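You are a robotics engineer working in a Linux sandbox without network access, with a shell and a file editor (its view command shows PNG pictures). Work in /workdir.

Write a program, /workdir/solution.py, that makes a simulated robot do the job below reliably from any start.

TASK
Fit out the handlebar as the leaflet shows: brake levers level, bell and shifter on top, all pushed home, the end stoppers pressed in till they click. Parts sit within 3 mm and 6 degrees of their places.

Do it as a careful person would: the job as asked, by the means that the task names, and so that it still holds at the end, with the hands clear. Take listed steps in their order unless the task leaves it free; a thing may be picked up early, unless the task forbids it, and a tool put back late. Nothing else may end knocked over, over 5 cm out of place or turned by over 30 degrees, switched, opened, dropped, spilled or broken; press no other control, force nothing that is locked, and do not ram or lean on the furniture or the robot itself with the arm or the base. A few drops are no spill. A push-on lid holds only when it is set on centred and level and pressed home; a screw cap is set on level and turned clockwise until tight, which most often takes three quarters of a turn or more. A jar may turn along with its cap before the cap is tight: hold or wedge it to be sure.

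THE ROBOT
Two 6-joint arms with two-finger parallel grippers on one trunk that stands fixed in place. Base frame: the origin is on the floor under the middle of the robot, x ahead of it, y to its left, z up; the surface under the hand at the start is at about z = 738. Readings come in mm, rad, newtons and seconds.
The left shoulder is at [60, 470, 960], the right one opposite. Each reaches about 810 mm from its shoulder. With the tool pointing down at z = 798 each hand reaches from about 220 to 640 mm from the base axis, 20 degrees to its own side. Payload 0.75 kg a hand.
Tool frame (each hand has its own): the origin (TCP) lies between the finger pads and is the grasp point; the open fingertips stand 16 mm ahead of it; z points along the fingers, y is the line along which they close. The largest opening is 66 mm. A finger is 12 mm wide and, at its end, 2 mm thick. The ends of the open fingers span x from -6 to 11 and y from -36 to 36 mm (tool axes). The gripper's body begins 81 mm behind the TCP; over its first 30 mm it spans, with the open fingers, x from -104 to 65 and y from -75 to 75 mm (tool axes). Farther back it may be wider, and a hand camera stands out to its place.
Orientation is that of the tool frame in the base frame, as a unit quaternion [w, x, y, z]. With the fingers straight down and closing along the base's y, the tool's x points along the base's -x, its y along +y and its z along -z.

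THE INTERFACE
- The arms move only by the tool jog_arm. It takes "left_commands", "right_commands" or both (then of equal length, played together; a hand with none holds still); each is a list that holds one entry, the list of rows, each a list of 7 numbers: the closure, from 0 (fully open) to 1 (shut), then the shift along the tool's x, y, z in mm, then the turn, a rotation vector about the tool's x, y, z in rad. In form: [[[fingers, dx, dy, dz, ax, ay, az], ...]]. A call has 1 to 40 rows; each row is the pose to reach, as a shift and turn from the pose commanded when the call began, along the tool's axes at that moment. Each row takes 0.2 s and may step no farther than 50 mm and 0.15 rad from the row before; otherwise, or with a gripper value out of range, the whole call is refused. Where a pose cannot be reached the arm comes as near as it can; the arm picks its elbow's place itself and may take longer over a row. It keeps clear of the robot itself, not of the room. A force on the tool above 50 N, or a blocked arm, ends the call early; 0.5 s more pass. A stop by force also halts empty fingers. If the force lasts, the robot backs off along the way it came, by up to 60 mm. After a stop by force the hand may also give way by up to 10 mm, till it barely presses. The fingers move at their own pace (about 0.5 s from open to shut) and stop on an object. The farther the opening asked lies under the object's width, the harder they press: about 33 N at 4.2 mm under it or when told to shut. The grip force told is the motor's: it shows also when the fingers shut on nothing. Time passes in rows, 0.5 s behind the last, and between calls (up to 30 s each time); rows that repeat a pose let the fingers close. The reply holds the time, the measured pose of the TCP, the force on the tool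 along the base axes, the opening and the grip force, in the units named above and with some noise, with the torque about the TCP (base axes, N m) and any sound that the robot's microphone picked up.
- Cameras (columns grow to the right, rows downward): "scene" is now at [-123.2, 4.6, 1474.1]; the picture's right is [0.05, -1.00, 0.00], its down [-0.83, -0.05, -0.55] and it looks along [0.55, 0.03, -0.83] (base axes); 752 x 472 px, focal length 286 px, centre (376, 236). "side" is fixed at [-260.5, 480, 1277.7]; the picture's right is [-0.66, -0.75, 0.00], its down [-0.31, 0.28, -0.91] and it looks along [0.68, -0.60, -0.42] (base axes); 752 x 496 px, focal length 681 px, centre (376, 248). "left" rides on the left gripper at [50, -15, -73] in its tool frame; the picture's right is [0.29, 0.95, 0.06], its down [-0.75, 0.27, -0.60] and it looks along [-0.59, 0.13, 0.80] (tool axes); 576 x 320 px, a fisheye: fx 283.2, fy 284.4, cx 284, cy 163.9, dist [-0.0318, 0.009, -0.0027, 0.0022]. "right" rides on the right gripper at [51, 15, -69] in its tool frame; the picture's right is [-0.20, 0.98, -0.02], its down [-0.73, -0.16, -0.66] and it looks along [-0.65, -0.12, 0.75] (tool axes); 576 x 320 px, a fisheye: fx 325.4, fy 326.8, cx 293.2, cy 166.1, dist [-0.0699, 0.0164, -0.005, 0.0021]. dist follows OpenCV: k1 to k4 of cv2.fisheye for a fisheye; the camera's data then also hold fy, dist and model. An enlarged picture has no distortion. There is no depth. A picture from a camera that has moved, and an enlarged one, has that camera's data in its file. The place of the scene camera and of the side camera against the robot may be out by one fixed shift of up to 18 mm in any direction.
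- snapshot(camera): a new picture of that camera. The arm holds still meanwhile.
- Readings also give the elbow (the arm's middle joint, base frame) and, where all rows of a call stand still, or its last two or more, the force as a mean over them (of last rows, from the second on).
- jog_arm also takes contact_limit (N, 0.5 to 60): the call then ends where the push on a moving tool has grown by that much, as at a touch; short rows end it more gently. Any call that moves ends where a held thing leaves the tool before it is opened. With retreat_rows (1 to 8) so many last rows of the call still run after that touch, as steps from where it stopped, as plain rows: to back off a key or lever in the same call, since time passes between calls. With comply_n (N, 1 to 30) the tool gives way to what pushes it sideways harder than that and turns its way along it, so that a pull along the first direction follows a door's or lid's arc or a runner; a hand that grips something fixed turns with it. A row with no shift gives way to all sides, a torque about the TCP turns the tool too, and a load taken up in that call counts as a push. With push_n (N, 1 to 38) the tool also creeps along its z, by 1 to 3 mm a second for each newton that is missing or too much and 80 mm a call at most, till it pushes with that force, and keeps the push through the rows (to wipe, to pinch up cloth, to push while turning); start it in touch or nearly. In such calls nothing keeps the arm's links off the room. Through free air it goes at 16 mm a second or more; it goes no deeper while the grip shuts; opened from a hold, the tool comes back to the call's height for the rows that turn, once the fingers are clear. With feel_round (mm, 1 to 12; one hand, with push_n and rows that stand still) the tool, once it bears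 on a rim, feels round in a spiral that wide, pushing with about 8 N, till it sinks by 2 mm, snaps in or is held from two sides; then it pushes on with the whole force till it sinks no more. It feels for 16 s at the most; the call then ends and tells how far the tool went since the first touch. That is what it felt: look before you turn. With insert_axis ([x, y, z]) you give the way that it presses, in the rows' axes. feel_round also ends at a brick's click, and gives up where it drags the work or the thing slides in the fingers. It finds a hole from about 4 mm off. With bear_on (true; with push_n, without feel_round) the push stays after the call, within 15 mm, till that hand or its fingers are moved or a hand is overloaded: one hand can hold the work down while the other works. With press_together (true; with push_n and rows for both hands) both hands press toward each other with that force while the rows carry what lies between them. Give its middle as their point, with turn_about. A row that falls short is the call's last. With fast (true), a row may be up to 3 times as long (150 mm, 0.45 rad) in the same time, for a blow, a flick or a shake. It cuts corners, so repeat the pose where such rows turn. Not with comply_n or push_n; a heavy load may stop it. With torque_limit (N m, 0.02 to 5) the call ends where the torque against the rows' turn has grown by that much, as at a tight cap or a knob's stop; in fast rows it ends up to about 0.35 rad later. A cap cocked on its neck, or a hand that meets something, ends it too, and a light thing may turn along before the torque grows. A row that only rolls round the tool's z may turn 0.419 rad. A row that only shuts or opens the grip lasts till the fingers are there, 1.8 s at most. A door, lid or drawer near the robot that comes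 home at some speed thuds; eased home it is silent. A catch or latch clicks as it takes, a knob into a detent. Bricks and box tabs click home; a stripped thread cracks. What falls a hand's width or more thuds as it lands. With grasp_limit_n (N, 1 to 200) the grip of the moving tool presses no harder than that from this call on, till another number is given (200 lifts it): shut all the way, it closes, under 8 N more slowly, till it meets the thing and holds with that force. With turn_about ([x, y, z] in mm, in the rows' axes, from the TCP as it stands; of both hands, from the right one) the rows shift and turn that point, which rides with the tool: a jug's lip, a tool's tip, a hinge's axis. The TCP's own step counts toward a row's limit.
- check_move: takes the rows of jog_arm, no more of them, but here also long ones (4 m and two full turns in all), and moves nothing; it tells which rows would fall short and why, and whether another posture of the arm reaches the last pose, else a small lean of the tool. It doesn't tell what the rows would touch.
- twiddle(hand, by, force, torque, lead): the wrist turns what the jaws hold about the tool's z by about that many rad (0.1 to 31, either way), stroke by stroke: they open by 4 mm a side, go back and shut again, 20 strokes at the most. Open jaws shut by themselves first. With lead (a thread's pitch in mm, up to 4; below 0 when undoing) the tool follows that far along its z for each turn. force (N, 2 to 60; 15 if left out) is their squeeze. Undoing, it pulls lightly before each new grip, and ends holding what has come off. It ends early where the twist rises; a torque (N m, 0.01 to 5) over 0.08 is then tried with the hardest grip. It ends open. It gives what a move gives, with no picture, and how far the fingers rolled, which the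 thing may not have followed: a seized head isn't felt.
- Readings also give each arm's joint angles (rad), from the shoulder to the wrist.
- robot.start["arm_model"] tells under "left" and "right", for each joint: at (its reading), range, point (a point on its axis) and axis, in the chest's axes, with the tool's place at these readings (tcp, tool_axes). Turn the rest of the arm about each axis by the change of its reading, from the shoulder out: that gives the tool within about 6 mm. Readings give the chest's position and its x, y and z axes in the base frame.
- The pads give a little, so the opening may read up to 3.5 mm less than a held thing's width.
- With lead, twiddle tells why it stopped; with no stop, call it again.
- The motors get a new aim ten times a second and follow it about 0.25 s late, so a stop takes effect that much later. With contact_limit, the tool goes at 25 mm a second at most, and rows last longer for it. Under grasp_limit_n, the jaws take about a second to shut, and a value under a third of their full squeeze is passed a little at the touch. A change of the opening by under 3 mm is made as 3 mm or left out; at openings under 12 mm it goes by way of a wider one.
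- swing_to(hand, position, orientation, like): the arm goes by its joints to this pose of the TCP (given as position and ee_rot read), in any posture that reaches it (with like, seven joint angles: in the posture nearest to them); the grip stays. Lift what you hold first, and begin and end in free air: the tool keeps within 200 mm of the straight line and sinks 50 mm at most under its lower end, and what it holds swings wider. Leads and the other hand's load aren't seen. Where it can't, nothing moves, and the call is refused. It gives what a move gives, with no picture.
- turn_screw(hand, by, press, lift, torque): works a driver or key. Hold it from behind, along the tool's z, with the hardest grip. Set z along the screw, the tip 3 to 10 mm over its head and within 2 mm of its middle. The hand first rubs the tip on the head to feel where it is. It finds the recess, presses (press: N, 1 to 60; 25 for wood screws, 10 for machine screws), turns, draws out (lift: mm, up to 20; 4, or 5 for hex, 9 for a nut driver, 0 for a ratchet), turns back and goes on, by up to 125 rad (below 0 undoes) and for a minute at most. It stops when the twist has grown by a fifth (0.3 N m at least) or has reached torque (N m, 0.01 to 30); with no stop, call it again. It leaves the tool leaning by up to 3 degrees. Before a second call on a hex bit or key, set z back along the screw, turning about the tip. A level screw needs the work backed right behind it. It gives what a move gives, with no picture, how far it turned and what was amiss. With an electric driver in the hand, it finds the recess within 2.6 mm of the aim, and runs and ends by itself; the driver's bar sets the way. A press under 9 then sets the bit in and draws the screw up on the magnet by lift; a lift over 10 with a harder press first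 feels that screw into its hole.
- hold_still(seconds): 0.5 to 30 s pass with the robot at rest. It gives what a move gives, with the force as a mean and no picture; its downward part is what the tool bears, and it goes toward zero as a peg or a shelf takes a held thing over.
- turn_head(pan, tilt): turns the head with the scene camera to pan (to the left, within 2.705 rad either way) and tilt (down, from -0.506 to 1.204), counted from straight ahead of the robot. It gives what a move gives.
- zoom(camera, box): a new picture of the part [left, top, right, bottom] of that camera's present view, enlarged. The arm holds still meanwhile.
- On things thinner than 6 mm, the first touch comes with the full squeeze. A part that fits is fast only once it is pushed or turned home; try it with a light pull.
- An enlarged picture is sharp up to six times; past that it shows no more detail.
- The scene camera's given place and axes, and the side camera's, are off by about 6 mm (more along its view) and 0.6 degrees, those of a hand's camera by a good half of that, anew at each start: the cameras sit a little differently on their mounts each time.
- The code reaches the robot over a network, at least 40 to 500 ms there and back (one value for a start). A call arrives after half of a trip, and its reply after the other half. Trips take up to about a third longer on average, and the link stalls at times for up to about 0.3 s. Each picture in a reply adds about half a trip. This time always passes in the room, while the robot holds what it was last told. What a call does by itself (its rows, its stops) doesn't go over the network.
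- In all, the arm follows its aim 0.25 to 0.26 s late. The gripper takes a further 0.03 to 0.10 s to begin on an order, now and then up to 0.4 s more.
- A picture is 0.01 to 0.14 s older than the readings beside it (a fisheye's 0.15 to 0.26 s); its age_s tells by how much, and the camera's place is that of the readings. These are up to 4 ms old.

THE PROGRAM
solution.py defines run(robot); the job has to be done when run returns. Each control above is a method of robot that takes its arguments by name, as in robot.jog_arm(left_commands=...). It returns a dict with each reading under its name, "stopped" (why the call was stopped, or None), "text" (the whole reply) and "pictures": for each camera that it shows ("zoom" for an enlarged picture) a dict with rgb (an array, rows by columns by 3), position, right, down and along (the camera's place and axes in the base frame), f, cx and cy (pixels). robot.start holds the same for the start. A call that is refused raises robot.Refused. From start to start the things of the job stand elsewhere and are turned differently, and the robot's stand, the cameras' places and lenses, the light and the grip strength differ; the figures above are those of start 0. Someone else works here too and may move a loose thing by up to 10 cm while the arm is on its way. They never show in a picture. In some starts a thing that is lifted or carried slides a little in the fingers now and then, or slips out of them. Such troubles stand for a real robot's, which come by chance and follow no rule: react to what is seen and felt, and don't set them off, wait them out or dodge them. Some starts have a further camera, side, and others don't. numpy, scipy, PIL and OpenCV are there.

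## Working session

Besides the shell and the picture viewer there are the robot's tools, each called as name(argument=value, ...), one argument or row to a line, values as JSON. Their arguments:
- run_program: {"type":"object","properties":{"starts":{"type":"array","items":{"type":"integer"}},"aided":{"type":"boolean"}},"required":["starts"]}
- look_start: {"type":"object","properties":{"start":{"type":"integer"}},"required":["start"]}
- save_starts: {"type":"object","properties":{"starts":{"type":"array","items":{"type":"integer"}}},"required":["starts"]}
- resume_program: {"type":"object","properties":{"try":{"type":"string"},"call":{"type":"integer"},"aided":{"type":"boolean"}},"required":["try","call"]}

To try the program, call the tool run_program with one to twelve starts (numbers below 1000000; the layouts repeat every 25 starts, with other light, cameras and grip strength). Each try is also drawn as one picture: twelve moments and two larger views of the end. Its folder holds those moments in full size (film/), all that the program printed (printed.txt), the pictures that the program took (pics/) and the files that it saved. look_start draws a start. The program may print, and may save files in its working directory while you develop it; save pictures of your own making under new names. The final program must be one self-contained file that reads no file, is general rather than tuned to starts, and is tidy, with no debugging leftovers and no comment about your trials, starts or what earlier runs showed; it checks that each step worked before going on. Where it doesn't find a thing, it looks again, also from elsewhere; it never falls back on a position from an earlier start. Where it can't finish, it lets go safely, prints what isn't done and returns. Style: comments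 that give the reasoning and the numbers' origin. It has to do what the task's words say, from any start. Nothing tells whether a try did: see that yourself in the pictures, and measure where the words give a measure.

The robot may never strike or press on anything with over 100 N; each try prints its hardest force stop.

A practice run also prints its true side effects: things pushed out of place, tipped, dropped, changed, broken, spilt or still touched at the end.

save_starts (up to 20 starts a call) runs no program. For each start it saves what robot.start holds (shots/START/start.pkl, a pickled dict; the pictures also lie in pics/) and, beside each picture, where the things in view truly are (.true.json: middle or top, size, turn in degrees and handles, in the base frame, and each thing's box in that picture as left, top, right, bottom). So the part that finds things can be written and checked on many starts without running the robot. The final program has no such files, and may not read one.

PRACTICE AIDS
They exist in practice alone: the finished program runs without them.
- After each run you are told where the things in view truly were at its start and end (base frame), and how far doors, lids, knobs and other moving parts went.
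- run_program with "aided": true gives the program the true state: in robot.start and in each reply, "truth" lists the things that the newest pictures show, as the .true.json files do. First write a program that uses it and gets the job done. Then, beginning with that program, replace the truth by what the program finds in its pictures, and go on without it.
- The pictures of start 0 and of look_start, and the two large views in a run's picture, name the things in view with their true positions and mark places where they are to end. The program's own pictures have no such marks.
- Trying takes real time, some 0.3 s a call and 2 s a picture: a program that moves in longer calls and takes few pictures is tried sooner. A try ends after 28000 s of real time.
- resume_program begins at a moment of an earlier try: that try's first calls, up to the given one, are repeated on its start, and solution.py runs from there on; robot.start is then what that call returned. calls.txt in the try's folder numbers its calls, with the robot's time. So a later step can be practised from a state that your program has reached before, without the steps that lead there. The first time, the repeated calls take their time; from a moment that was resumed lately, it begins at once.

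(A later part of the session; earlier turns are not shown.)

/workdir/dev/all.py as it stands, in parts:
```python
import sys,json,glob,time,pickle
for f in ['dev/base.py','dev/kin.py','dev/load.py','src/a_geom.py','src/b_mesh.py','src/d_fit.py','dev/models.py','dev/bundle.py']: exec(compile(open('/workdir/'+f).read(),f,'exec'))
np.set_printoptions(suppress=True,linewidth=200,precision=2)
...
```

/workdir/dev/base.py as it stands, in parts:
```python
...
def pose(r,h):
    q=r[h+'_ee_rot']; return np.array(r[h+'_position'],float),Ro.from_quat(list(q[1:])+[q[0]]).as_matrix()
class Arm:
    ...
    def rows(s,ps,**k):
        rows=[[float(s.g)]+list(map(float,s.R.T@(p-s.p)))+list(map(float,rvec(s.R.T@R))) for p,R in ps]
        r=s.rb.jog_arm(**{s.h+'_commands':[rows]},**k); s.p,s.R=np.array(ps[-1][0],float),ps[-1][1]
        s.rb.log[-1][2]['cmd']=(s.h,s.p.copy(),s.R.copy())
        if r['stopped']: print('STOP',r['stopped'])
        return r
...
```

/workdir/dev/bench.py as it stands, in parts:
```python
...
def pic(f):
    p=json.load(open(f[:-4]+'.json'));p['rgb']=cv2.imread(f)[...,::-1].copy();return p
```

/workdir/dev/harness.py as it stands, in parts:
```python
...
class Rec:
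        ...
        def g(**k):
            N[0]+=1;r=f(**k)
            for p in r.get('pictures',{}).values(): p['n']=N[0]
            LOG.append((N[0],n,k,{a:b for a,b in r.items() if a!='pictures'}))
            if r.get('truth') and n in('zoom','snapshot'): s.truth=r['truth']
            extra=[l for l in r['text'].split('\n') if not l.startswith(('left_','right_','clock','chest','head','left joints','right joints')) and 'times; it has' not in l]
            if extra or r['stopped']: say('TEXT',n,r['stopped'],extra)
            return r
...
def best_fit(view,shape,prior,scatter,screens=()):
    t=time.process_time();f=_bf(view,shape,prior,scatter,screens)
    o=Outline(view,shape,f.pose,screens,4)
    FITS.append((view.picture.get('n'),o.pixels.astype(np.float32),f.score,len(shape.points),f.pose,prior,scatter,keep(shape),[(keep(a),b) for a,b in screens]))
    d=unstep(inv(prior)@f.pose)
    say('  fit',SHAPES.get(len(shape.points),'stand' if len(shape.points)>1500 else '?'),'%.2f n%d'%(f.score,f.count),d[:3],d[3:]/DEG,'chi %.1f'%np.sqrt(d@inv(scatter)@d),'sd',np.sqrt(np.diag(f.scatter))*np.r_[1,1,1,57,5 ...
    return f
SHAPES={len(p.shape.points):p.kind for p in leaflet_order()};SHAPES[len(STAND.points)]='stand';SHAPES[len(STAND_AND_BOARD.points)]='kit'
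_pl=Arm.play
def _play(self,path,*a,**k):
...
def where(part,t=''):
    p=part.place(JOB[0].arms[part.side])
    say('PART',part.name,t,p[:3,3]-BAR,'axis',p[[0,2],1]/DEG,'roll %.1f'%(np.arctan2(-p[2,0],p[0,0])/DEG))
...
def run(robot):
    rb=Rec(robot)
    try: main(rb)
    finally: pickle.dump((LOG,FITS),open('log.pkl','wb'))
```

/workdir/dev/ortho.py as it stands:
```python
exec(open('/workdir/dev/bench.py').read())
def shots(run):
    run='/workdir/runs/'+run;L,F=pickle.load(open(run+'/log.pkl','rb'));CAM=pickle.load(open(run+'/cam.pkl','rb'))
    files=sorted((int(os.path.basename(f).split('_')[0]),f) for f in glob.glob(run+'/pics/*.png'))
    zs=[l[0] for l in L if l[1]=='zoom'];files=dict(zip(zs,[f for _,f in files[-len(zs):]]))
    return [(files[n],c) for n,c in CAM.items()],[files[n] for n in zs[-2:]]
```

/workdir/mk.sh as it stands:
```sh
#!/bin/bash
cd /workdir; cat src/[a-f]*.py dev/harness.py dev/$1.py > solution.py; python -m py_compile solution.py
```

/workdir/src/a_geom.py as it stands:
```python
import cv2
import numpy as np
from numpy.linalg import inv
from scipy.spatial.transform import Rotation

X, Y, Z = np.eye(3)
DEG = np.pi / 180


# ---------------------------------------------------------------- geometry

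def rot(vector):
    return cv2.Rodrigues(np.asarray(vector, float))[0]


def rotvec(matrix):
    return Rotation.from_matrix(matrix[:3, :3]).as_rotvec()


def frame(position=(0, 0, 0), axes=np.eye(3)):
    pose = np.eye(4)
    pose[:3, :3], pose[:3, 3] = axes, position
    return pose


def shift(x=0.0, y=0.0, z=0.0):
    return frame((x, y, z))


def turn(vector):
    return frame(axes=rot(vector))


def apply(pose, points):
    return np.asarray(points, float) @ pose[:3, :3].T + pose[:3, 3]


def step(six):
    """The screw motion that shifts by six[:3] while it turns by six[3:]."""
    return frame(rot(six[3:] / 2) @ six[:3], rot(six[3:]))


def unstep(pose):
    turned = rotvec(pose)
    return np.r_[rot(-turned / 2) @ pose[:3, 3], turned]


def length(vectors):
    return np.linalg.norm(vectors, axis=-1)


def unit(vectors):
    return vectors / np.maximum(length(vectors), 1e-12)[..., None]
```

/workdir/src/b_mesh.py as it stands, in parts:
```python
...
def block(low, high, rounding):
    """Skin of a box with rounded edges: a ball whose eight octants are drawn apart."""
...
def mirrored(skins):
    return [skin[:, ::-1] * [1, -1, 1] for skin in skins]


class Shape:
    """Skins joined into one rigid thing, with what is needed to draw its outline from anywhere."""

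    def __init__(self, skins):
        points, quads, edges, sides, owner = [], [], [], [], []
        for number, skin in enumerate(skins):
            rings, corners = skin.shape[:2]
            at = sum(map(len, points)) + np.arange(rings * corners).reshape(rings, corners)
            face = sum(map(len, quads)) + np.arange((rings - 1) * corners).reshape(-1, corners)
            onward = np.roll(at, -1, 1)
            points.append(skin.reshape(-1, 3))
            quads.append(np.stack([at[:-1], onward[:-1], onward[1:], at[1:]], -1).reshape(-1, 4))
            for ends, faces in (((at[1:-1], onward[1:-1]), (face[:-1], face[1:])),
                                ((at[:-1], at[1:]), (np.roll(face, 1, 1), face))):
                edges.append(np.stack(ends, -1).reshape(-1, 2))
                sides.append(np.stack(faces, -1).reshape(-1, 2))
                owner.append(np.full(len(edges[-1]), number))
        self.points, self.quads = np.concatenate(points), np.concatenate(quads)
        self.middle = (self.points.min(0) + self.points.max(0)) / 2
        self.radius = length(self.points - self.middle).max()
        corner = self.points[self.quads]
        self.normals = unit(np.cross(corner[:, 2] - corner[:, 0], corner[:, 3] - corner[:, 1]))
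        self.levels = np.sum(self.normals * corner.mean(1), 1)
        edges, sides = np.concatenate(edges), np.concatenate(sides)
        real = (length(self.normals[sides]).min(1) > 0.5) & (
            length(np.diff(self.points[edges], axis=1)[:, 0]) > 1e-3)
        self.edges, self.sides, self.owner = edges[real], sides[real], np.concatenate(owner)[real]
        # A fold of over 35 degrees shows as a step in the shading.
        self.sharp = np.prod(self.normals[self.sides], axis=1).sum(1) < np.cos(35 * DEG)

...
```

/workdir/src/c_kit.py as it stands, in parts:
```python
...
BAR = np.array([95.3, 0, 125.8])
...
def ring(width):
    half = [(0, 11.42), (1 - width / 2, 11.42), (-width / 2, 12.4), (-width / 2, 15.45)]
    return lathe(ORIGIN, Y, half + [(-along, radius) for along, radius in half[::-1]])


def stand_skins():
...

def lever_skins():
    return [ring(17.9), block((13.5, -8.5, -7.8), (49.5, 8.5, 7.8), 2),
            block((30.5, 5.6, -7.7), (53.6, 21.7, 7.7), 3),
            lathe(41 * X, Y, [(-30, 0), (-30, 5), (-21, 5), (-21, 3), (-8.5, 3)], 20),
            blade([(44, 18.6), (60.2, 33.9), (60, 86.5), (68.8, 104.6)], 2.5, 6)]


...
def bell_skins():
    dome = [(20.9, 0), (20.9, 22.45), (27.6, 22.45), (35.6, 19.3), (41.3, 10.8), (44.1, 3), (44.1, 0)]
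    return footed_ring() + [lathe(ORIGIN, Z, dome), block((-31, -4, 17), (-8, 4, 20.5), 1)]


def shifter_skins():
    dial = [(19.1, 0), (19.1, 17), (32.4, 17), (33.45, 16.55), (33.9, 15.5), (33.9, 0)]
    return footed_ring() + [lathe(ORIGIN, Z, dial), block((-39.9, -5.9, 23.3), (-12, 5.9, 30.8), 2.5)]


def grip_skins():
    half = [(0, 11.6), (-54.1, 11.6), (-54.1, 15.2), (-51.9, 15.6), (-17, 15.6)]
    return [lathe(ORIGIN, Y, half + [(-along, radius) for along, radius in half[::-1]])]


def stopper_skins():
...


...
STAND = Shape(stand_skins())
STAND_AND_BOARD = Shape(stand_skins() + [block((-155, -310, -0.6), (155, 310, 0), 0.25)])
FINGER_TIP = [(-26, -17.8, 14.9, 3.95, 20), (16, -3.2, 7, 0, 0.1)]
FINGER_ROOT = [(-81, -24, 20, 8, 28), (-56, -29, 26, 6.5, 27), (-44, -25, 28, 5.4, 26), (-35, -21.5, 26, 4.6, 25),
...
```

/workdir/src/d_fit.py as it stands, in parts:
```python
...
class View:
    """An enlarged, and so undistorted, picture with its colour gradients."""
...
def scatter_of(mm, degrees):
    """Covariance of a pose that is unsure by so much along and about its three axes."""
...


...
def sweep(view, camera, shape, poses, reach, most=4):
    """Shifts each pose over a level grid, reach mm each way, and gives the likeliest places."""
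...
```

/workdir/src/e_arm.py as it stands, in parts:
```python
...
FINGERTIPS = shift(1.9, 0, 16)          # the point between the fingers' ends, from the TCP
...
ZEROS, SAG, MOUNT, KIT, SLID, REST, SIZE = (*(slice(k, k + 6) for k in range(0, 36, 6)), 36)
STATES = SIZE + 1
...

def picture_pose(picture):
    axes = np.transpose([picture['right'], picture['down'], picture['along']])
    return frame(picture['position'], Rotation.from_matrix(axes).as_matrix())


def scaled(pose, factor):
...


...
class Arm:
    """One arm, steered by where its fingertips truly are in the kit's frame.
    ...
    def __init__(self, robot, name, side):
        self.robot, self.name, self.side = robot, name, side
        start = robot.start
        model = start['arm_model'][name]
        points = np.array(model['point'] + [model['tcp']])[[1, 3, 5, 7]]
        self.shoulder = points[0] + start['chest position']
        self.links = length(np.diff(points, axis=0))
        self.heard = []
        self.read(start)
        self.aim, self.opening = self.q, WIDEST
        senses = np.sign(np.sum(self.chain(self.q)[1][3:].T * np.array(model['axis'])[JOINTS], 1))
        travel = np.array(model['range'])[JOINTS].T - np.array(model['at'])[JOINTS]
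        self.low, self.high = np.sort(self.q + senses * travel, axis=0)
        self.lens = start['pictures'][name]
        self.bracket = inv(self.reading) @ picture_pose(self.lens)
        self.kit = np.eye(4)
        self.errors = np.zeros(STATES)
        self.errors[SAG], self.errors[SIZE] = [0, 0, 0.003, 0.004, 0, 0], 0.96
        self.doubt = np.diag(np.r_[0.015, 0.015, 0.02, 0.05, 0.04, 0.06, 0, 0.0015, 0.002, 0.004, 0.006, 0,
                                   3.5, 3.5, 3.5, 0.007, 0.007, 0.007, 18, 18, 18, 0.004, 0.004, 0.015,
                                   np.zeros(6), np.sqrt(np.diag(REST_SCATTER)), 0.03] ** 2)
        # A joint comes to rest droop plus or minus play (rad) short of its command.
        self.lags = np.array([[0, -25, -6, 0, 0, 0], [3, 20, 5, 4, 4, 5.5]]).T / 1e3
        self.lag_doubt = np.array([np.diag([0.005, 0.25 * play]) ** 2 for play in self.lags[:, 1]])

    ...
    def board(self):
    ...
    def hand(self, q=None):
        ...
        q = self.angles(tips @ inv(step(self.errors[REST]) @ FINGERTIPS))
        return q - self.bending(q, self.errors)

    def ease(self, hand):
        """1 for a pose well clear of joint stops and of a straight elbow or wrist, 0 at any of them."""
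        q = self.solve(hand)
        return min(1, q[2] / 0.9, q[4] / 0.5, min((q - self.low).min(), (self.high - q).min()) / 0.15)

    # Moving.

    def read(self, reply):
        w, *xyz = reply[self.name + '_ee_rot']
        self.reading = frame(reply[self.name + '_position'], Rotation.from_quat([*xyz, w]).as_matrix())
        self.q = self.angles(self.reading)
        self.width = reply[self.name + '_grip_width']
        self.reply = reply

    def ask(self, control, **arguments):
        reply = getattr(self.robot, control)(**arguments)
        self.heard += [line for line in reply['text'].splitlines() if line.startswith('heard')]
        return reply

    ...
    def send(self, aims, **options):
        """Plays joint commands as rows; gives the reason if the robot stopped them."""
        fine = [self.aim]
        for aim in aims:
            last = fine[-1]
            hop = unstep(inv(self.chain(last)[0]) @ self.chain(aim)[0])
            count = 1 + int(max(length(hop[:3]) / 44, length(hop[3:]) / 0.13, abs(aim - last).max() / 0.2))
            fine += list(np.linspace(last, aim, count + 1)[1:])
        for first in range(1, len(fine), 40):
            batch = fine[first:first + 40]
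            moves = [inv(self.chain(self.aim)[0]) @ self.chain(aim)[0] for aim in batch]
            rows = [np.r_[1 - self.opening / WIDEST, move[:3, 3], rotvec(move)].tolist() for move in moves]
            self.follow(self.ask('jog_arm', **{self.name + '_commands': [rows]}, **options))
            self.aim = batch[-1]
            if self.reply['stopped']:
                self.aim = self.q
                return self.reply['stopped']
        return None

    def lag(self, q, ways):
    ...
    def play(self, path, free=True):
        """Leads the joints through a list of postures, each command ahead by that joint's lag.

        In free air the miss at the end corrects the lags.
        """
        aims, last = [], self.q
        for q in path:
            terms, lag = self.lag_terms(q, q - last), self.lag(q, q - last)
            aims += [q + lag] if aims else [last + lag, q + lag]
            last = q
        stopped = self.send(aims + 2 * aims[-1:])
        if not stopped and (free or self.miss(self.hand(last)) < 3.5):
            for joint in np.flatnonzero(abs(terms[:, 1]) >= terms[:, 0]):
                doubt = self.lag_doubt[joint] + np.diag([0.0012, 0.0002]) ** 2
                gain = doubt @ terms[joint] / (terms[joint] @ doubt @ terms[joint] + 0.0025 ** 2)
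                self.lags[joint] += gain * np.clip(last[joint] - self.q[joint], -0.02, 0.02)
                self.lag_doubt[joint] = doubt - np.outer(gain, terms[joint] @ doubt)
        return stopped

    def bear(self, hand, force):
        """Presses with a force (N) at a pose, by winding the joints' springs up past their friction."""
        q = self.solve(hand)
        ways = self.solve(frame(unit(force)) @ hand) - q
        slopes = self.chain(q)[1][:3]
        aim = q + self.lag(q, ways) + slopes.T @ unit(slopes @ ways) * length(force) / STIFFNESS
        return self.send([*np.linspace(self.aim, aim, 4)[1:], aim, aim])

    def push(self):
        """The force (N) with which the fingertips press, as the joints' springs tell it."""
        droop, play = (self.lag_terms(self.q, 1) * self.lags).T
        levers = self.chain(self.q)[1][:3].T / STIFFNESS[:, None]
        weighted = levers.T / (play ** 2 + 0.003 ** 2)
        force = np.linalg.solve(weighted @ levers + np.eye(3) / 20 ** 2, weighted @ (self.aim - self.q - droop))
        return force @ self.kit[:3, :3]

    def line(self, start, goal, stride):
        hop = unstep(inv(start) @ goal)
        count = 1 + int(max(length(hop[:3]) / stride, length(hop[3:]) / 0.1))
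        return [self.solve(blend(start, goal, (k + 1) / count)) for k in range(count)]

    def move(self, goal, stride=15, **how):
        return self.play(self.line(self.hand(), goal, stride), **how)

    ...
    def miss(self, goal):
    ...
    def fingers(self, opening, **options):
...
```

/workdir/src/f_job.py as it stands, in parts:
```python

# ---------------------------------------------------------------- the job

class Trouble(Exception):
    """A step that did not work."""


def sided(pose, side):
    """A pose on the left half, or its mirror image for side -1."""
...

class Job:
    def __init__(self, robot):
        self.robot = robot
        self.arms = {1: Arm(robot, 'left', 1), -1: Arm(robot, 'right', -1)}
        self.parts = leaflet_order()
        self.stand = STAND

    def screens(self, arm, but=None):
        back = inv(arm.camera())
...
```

View /workdir/v/o.png

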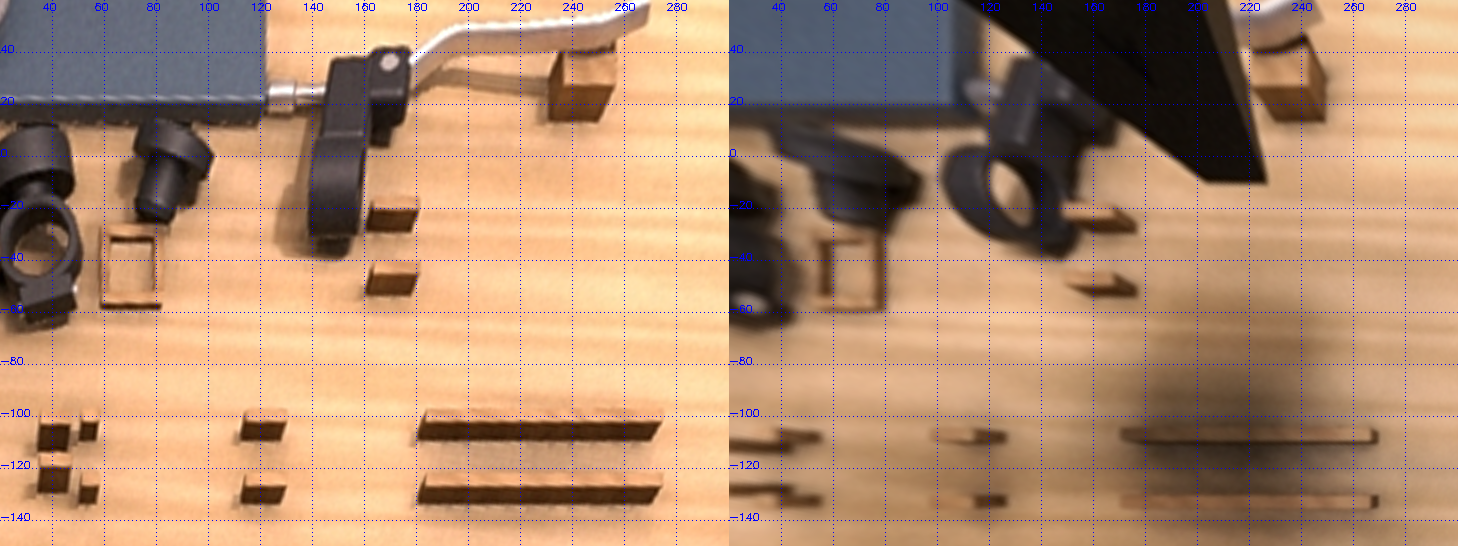

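```bash
cd /workdir && cp -r src dev_old/src_020 && python - <<'E'
p='src/b_mesh.py';s=open(p).read()
s=s.replace('''        self.levels = np.sum(self.normals * corner.mean(1), 1)
''','''        self.levels = np.sum(self.normals * corner.mean(1), 1)
        self.cloud = strewn(corner)
''')
s=s.replace('''class Shape:''','''def strewn(quads):
    """Points all over these faces, one to 5 square mm."""
    area = np.cumsum(length(np.cross(quads[:, 2] - quads[:, 0], quads[:, 3] - quads[:, 1])) / 2)
    a, b, c, d = quads[np.searchsorted(area, np.arange(0, area[-1], 5))].transpose(1, 0, 2)
    u, v = np.random.default_rng(0).random((2, len(a), 1))
    return (1 - v) * (a + u * (b - a)) + v * (d + u * (c - d))


class Shape:''')
open(p,'w').write(s)

p='src/c_kit.py';s=open(p).read()
s=s.replace('''def lever_skins():''','''def cradle_skins():
    """The blocks on the board in which the parts lie ready."""
    rails = [(-120, 10, 181, 269, 15), (-120, 10, 112, 127, 15), (-120, 10, 50, 57, 15), (-120, 6, 35, 46, 20),
             (-40, 10, 160, 177, 15)]
    left = [block((x + offset, y0, 0), (x + offset + 4, y1, top), 0.2)
            for x, gap, y0, y1, top in rails for offset in (-gap - 4, gap)]
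    left += [block((-59, 58, 0), (-30, 82, 5), 0.2), block((13, 231, 0), (28, 249, 20), 0.2)]
    return left + mirrored(left)


def ground(points):
    """The height of the board, or beside it of the table, under each point."""
    return np.where((abs(points[..., :2]) < (155, 310)).all(-1), 0, -12.4)


def lever_skins():''')
a=s.index("STAND = ");b=s.index("FINGER_TIP =")
s=s[:a]+"BOARD = block((-155, -310, -0.6), (155, 310, 0), 0.25)\nCRADLES = Shape(cradle_skins())\n"+s[b:]
s+='''# The room that the whole hand takes, in the same terms: body, camera, fingers.
HAND = np.array([(-76, -110, 85, -99, 60), (-75, -30, 80, -99, 30), (-53, -30, 80, -99, 30), (-52, -29, 27, 6, 26),
                 (-26, -17, 14, 4, 20), (14.5, -2.5, 6.3, 0, 0)])
'''
open(p,'w').write(s)

p='src/e_arm.py';s=open(p).read()
s=s.replace('''def picture_pose(picture):''','''class Trouble(Exception):
    """A step that did not work."""


def picture_pose(picture):''')
s=s.replace('''        self.kit = np.eye(4)
        self.errors = np.zeros(STATES)
''','''        self.begin(np.eye(4))

    def begin(self, kit):
        """Forgets all it has learnt, and starts from a rough pose of the kit in the base frame."""
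        self.kit = kit
        self.errors = np.zeros(STATES)
''')
s=s.replace("        self.heard = []\n","        self.clicks = 0\n")
s=s.replace('''        reply = getattr(self.robot, control)(**arguments)
        self.heard += [line for line in reply['text'].splitlines() if line.startswith('heard')]
''','''        reply = getattr(self.robot, control)(**arguments)
        self.clicks += len(re.findall(r'heard:.*(snap|click)', reply['text']))
''')
s=s.replace('''"""Plays joint commands as rows; gives the reason if the robot stopped them."""''','''"""Plays joint commands as rows."""''')
s=s.replace('''                self.aim = self.q
                return self.reply['stopped']
        return None
''','''                # Till the next swing, the command is known only roughly.
                self.aim = self.q + self.lag(self.q, self.aim - self.q)
                raise Trouble(self.reply['stopped'])
''')
s=s.replace('''        stopped = self.send(aims + 2 * aims[-1:])
        if not stopped and (free or self.miss(self.hand(last)) < 3.5):''','''        self.send(aims + 2 * aims[-1:])
        if free or self.miss(self.hand(last)) < 3.5:''').replace("        return stopped\n","")
a=s.index("    def push(self)");b=s.index("    def line(")
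push=s[a:b];s=s[:a]+s[b:]
s=s.replace("return self.send(","self.send(").replace("return self.play(","self.play(")
s=s.replace('''    # Moving.
''','''    def hits(self, hand, points, width, opening):
        """Whether the hand meets the ground or any of these points, as it shuts from opening to width."""
        tool = scaled(hand, self.errors[SIZE]) @ inv(FINGERTIPS)
        corners = apply(tool, [(x, way * (y + opening / 2), z) for z, *xs, _, y in HAND for x in xs for way in (1, -1)])
        if (corners[:, 2] < ground(corners)).any():
            return True
        x, y, z = apply(inv(tool), points * self.errors[SIZE]).T
        x0, x1, y0, y1 = (np.interp(z, HAND[:, 0], bounds) for bounds in HAND.T[1:])
        return ((z < HAND[-1, 0]) & (x > x0) & (x < x1) & (abs(y) > y0 + width / 2) & (abs(y) < y1 + opening / 2)).any()

    # Moving.
''')
open(p,'w').write(s)
p='src/a_geom.py';s=open(p).read()
open(p,'w').write(s.replace("import cv2\n","import re\nfrom itertools import product\n\nimport cv2\n").replace("from scipy.spatial.transform","from scipy.spatial import cKDTree\nfrom scipy.spatial.transform"))
p='dev/harness.py';s=open(p).read()
import textwrap
s=s.replace("_pl=Arm.play",textwrap.dedent(push)+"Arm.push=push\n_pl=Arm.play").replace(";SHAPES[len(STAND.points)]='stand';SHAPES[len(STAND_AND_BOARD.points)]='kit'","")
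open(p,'w').write(s)
E
git init -q . 2>/dev/null; rm -rf .git
cat > src/f_part.py <<'E'


# ------------------------------------------------------------------- parts

def sided(pose, side):
    """A pose on the left half, or its mirror image for side -1."""
    mirror = np.diag([1, side, 1, 1])
    return mirror @ pose @ mirror


def leaning(back, out=0.0, spin=0.0):
    """A left hand that points down with its camera outboard, spun, then leant outboard and back."""
    down = frame(axes=np.transpose([Y, X, -Z]))
    return turn(-back * DEG * Y) @ turn(-out * DEG * X) @ turn(spin * DEG * Z) @ down


def on_bar(side, y, back=0.0):
    return frame(BAR + side * y * Y) @ turn(-back * DEG * Y)


def roll(pose):
    """By how many degrees a pose is rolled back about the bar."""
    return np.arctan2(pose[2, 0], pose[0, 0]) / DEG


class Grasp:
    """The hand's pose in a part's frame, the width of what it pinches, and how far it opens before."""

    def __init__(self, pose, width, opening, cost=0.0):
        self.pose, self.width, self.opening, self.cost = pose, width, opening, cost


class Part:
    """A part of the kit. Its pose is in the board's frame, in the hand's or, on the bar, in the stand's.

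    front is how far it reaches inward from its origin, home the origin's final place along the bar.
    With the grasps it can be mounted; the handles serve only to lay it right.
    """

    def __init__(self, kind, side, skins, cradle, front, home, grasps, handles):
        self.kind, self.side, self.front, self.home = kind, side, front, home
        self.name = f"{'left' if side > 0 else 'right'} {kind}"
        self.skins = skins if side > 0 else mirrored(skins)
        self.shape = Shape(self.skins)
        self.pose = self.cradle = sided(cradle, side)
        self.grasps, self.handles = ([Grasp(sided(g.pose, side), g.width, g.opening, g.cost) for g in some]
                                     for some in (grasps, handles))
        self.round = kind in ('collar', 'grip', 'stopper')
        self.latches = kind not in ('collar', 'grip')
        # The turns that leave it looking the same.
        self.twins = [turn(spin * DEG * Y) @ turn(flip * np.pi * Z)
                      for spin in range(0, 360 if self.round else 1, 10) for flip in range(2 - self.latches)]
        self.holder = self.grasp = None
        self.threaded = self.mounted = self.lost = self.sought = False
        self.back, self.absent = 0, []

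    def place(self, arm):
        """The pose in the stand's frame, as far as that arm knows it."""
        if self.holder:
            return self.holder.hand() @ self.pose
        return self.pose if self.threaded else arm.board() @ self.pose

    def middle(self, arm):
        return apply(self.place(arm), self.shape.middle)

    def leave(self):
        """Notes that the hand no longer holds it."""
        arm = self.holder
        self.pose = self.on_axis() if self.threaded else inv(arm.board()) @ self.place(arm)
        self.holder = None

    def hand_for(self, y):
        """Where the hand has to be for the held part to sit on the bar at y."""
        return on_bar(self.side, y, self.back) @ inv(self.pose)

    def along(self):
        return self.side * self.place(self.holder)[1, 3]

    def on_axis(self):
        """The held part's pose once the bar has drawn it onto its axis.

        Pinched off the axis, it pivots between the fingers; within some 6 mm of it, it just shifts.
        """
        place, pinch = self.place(self.holder), self.holder.hand()[:3, 3]
        was, now = (pinch - place[:3, 3]) * [1, 0, 1], (pinch - BAR) * [1, 0, 1]
        pivot = 0 if self.round else np.cross(now, was)[1] / (was @ now + 6 ** 2)
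        return on_bar(self.side, self.along(), roll(place) + pivot / DEG)

    def askew(self):
        return 0 if self.round else abs(roll(self.on_axis() if self.holder else self.pose))

    def grounded(self, pose, x, y):
        """That pose, shifted so that the part's middle is over x, y and its lowest point on the ground."""
        middle = apply(pose, self.shape.middle)
        lowest = apply(pose, self.shape.points)[:, 2].min()
        return shift(x - middle[0], y - middle[1], ground(np.array([x, y])) - lowest) @ pose

    def rests(self):
        """The attitudes in which it can lie: those with its middle lower than in any other near by."""
        downs = unit(np.random.default_rng(0).normal(size=(3000, 3)))
        if self.round:
            downs = np.c_[0 * downs[:, 0], downs[:, 1], -length(downs[:, ::2])]
        height = (downs @ (self.shape.points - self.shape.cloud.mean(0)).T).max(1)
        lowest = [down for down, h in zip(downs, height) if h <= height[downs @ down > np.cos(14 * DEG)].min()]
        return [turn(np.arccos(-down[2]) * unit(np.cross(Z, down))) for down in lowest]


def leaflet_order():
    def across(y, depth, opening, *leans):
        """Across a ring, with the fingertips depth past its axis."""
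        return [Grasp(shift(y=y) @ leaning(back, out) @ shift(z=depth), 32, opening) for back, out in leans]

    def over_top(height, width, opening):
        """On the dome or dial, closing along the bar, so that a finger pushes it and not friction."""
        return [Grasp(shift(z=height) @ turn(-spin * DEG * Z) @ leaning(back, 0, 90) @ shift(z=7), width, opening)
                for spin, back in ((0, 30), (0, 40), (15, 40), (15, 48), (15, 55))]

    def all_round(body, width, stride=15):
        """From every side across a body that is round about its z; deep grasps hold better."""
        return [Grasp(body @ turn(spin * DEG * Z) @ turn(lean * DEG * Y) @ shift(z=depth), width, width + 12, cost)
                for spin in range(0, 360, stride) for lean in np.arange(0, 360, 7.5)
                for depth, cost in ((6, 0), (2.5, 0.25))]

    hoop = turn(np.pi / 2 * X)
    lever = (lever_skins(), frame((-36.7, 165.6, 30.3), rot(np.radians([18.5, 22.5, 0]))), 9, 94.2,
             across(0, 4, 38, (50, 0), (50, 10), (50, -8), (50, 20)),
             all_round(hoop, 32) + all_round(shift(23), 19, 180))
    bell = (bell_skins(), shift(-45, 70, 21.7), 8, 111.2, over_top(26.5, 45, 62),
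            all_round(shift(z=24), 45) + all_round(hoop, 32))
    shifter = (shifter_skins(), shift(-45, 70, 21.7), 8, 111.2, over_top(27.5, 34.5, 50),
               all_round(shift(z=26), 34.5) + all_round(hoop, 32))
    collar = ([ring(9.85)], shift(-120, 120, 26.6), 5, 124.7, across(8, 8, 46, (0, 31)), all_round(hoop, 32))
    grip = (grip_skins(), shift(-120, 225, 26.6), 54, 183.3, across(-10, 8, 48, (0, 10), (0, 0)), all_round(hoop, 32))
    stopper = (stopper_skins(), shift(-120, 49, 26.5), 18, 238.1, across(8, 7, 46, (0, 25)),
               all_round(shift(y=3.5) @ hoop, 32))
    return [Part(kind, side, *figures) for kind, figures, sides in (
        ('lever', lever, (1, -1)), ('bell', bell, (1,)), ('shifter', shifter, (-1,)),
        ('collar', collar, (1, -1)), ('grip', grip, (1, -1)), ('stopper', stopper, (1, -1))) for side in sides]
E
mv src/f_job.py src/g_job.py; sed -i 's/\[a-f\]/[a-h]/' mk.sh
python - <<'E'
s=open('/workdir/src/g_job.py').read()
open('/workdir/src/g_job.py','w').write('\n\n# ---------------------------------------------------------------- the job\n\n'+s[s.index('class Job'):])
E
cat > dev/s1.py <<'E'
exec(open('/workdir/dev/ortho.py').read())
t=time.time();P=leaflet_order();print(time.time()-t)
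for k in(0,2,3,4,6,8): print(P[k].kind,[(-r[2,:3]).round(2).tolist() for r in P[k].rests()])
KITS=Shape(stand_skins()+[BOARD])
for run in('020_start0','020_start10','020_start17'):
    H,S=shots(run);st=pickle.load(open(f'/workdir/runs/{run}/cp_end.pkl','rb'))['arms'][1]
    p=pic(S[1]);v=View(p);cam=inv(best_fit(v,KITS,scaled(inv(picture_pose(p))@st['kit'],1/.96),scatter_of(10,1)).pose)
    tr=pickle.load(open(f'/workdir/runs/{run}/log.pkl','rb'))[0][-2][3]['truth'];K=st['kit']
    small=View(p,.5*length(cam[:3,3])/p['f'])
    for t_ in tr:
        c=apply(inv(K),t_['centre'])/.96;Q=[q for q in P if t_['name'].endswith(q.kind)]
        if not Q or c[2]<-30 or Q[0].kind=='grip': continue
        q=Q[-1] if c[1]<0 else Q[0];t=time.time()
        G=[q.grounded(turn(a*DEG*Z)@r,c[0]+30,c[1]-40) for r in q.rests() for a in range(0,360,10 if q.kind=='lever' else 20)]
        F=[best_fit(v,q.shape,inv(cam)@g,scatter_of(4,10)) for g in sweep(small,cam,q.shape,G,80,10)]
        F.sort(key=lambda f:-f.merit)
        print(run[-2:],q.kind,c.round(),'%.0fs'%(time.time()-t),['%.2f/%d/%d'%(f.score,f.merit,length((apply(cam@f.pose,q.shape.middle)-c)[:2])) for f in F[:7]],(cam@F[0].pose)[2,:3])
E
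python dev/s1.py
```

```text
0.5291416645050049
lever [[0.19, -0.0, -0.98], [0.18, -0.03, 0.98], [-0.76, 0.64, 0.12], [0.96, -0.25, 0.09]]
bell [[0.97, -0.05, -0.25], [-0.21, 0.94, -0.28], [-0.02, 0.0, -1.0], [-0.08, -0.95, -0.29], [-0.89, 0.05, -0.45], [-0.4, -0.88, -0.25], [0.55, 0.81, -0.22]]
shifter [[-0.28, 0.95, -0.15], [-0.02, 0.0, -1.0], [-0.28, -0.95, -0.15], [-0.85, 0.08, -0.52], [1.0, -0.05, -0.05], [0.01, -0.0, 1.0]]
collar [[-0.0, -1.0, -0.03], [-0.0, -0.0, -1.0], [-0.0, 1.0, -0.04]]
grip [[-0.0, -1.0, -0.03], [-0.0, -0.0, -1.0], [-0.0, 1.0, -0.04]]
stopper [[-0.0, -1.0, -0.03], [-0.0, -0.41, -0.91], [-0.0, 1.0, -0.04]]
t0 collar [-11. 123. -13.] 1s ['0.70/14/14', '0.69/13/14', '0.68/13/15', '0.69/13/15', '0.67/12/15', '0.66/12/15', '0.66/12/15'] [0.01 1.   0.02]
t0 lever [ -7. 220.  14.] 6s ['0.44/9/12', '0.40/6/93', '0.41/5/109', '0.38/4/18', '0.37/3/109', '0.36/2/113', '0.35/1/24'] [-0.07  0.19  0.98]
t0 bell [-58.  10.  11.] 4s ['0.56/6/12', '0.42/5/83', '0.45/5/90', '0.39/3/29', '0.39/3/21', '0.39/2/16', '0.35/1/31'] [0.79 0.02 0.61]
t0 stopper [-24.  51.  -5.] 1s ['0.58/6/21', '0.57/5/21', '0.56/5/21', '0.58/5/16', '0.52/4/20', '0.55/4/14', '0.53/4/20'] [0.06 0.99 0.1 ]
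t0 lever [  74. -171.   -6.] 4s ['0.71/29/12', '0.65/27/13', '0.67/27/13', '0.65/27/13', '0.37/3/4', '0.36/2/83', '0.34/0/10'] [-0.13 -0.   -0.99]
t0 shifter [-75. -75.  -3.] 4s ['0.70/18/12', '0.55/11/6', '0.47/7/110', '0.45/6/19', '0.45/6/119', '0.46/5/36', '0.41/4/31'] [0.81 0.01 0.59]
10 lever [-23. 201.  30.] 7s ['0.50/18/11', '0.42/10/125', '0.42/9/116', '0.41/9/117', '0.38/5/86', '0.37/4/113', '0.36/2/72'] [-0.15  0.25  0.96]
10 bell [-33. 120.  34.] 4s ['0.75/16/17', '0.61/15/3', '0.58/13/4', '0.55/11/11', '0.53/10/18', '0.51/9/2', '0.45/5/13'] [ 0.78 -0.11  0.62]
10 lever [  -5. -188.   21.] 5s ['0.59/25/16', '0.49/16/10', '0.47/14/8', '0.44/10/25', '0.39/6/19', '0.39/5/30', '0.37/4/20'] [-0.37 -0.03  0.93]
10 shifter [ -33. -229.   31.] 3s ['0.76/26/13', '0.77/26/13', '0.66/21/35', '0.61/17/34', '0.49/12/28', '0.52/10/14', '0.43/6/22'] [ 0.02 -0.01  1.  ]
17 lever [-26. 187.  62.] 7s ['0.52/19/22', '0.47/16/17', '0.40/7/115', '0.39/6/59', '0.39/6/60', '0.38/5/107', '0.31/-2/110'] [-0.16  0.25  0.96]
17 bell [-77.   3.  62.] 4s ['0.46/6/23', '0.44/5/77', '0.38/3/27', '0.39/2/47', '0.36/1/74', '0.34/0/53', '0.31/-1/27'] [0.85 0.1  0.51]
17 stopper [-87. 246.  45.] 1s ['0.45/2/116', '0.40/1/96', '0.39/1/97', '0.39/1/97', '0.37/1/97', '0.36/1/89', '0.36/0/97'] [-0.01  0.48  0.88]
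17 lever [ -21. -184.   53.] 5s ['0.59/29/16', '0.58/28/9', '0.56/25/10', '0.34/1/60', '0.32/-1/15', '0.32/-1/38', '0.28/-5/27'] [-0.11 -0.18  0.98]
17 shifter [-59. -27.  44.] 4s ['0.45/8/121', '0.42/5/32', '0.39/4/114', '0.39/3/16', '0.38/2/119', '0.36/2/6', '0.36/2/51'] [-0.16 -0.04 -0.99]
17 stopper [-35. -84.  45.] 1s ['0.60/7/14', '0.56/6/14', '0.54/6/14', '0.53/5/55', '0.49/4/14', '0.49/4/14', '0.48/4/14'] [-0.01 -0.99  0.16]
```

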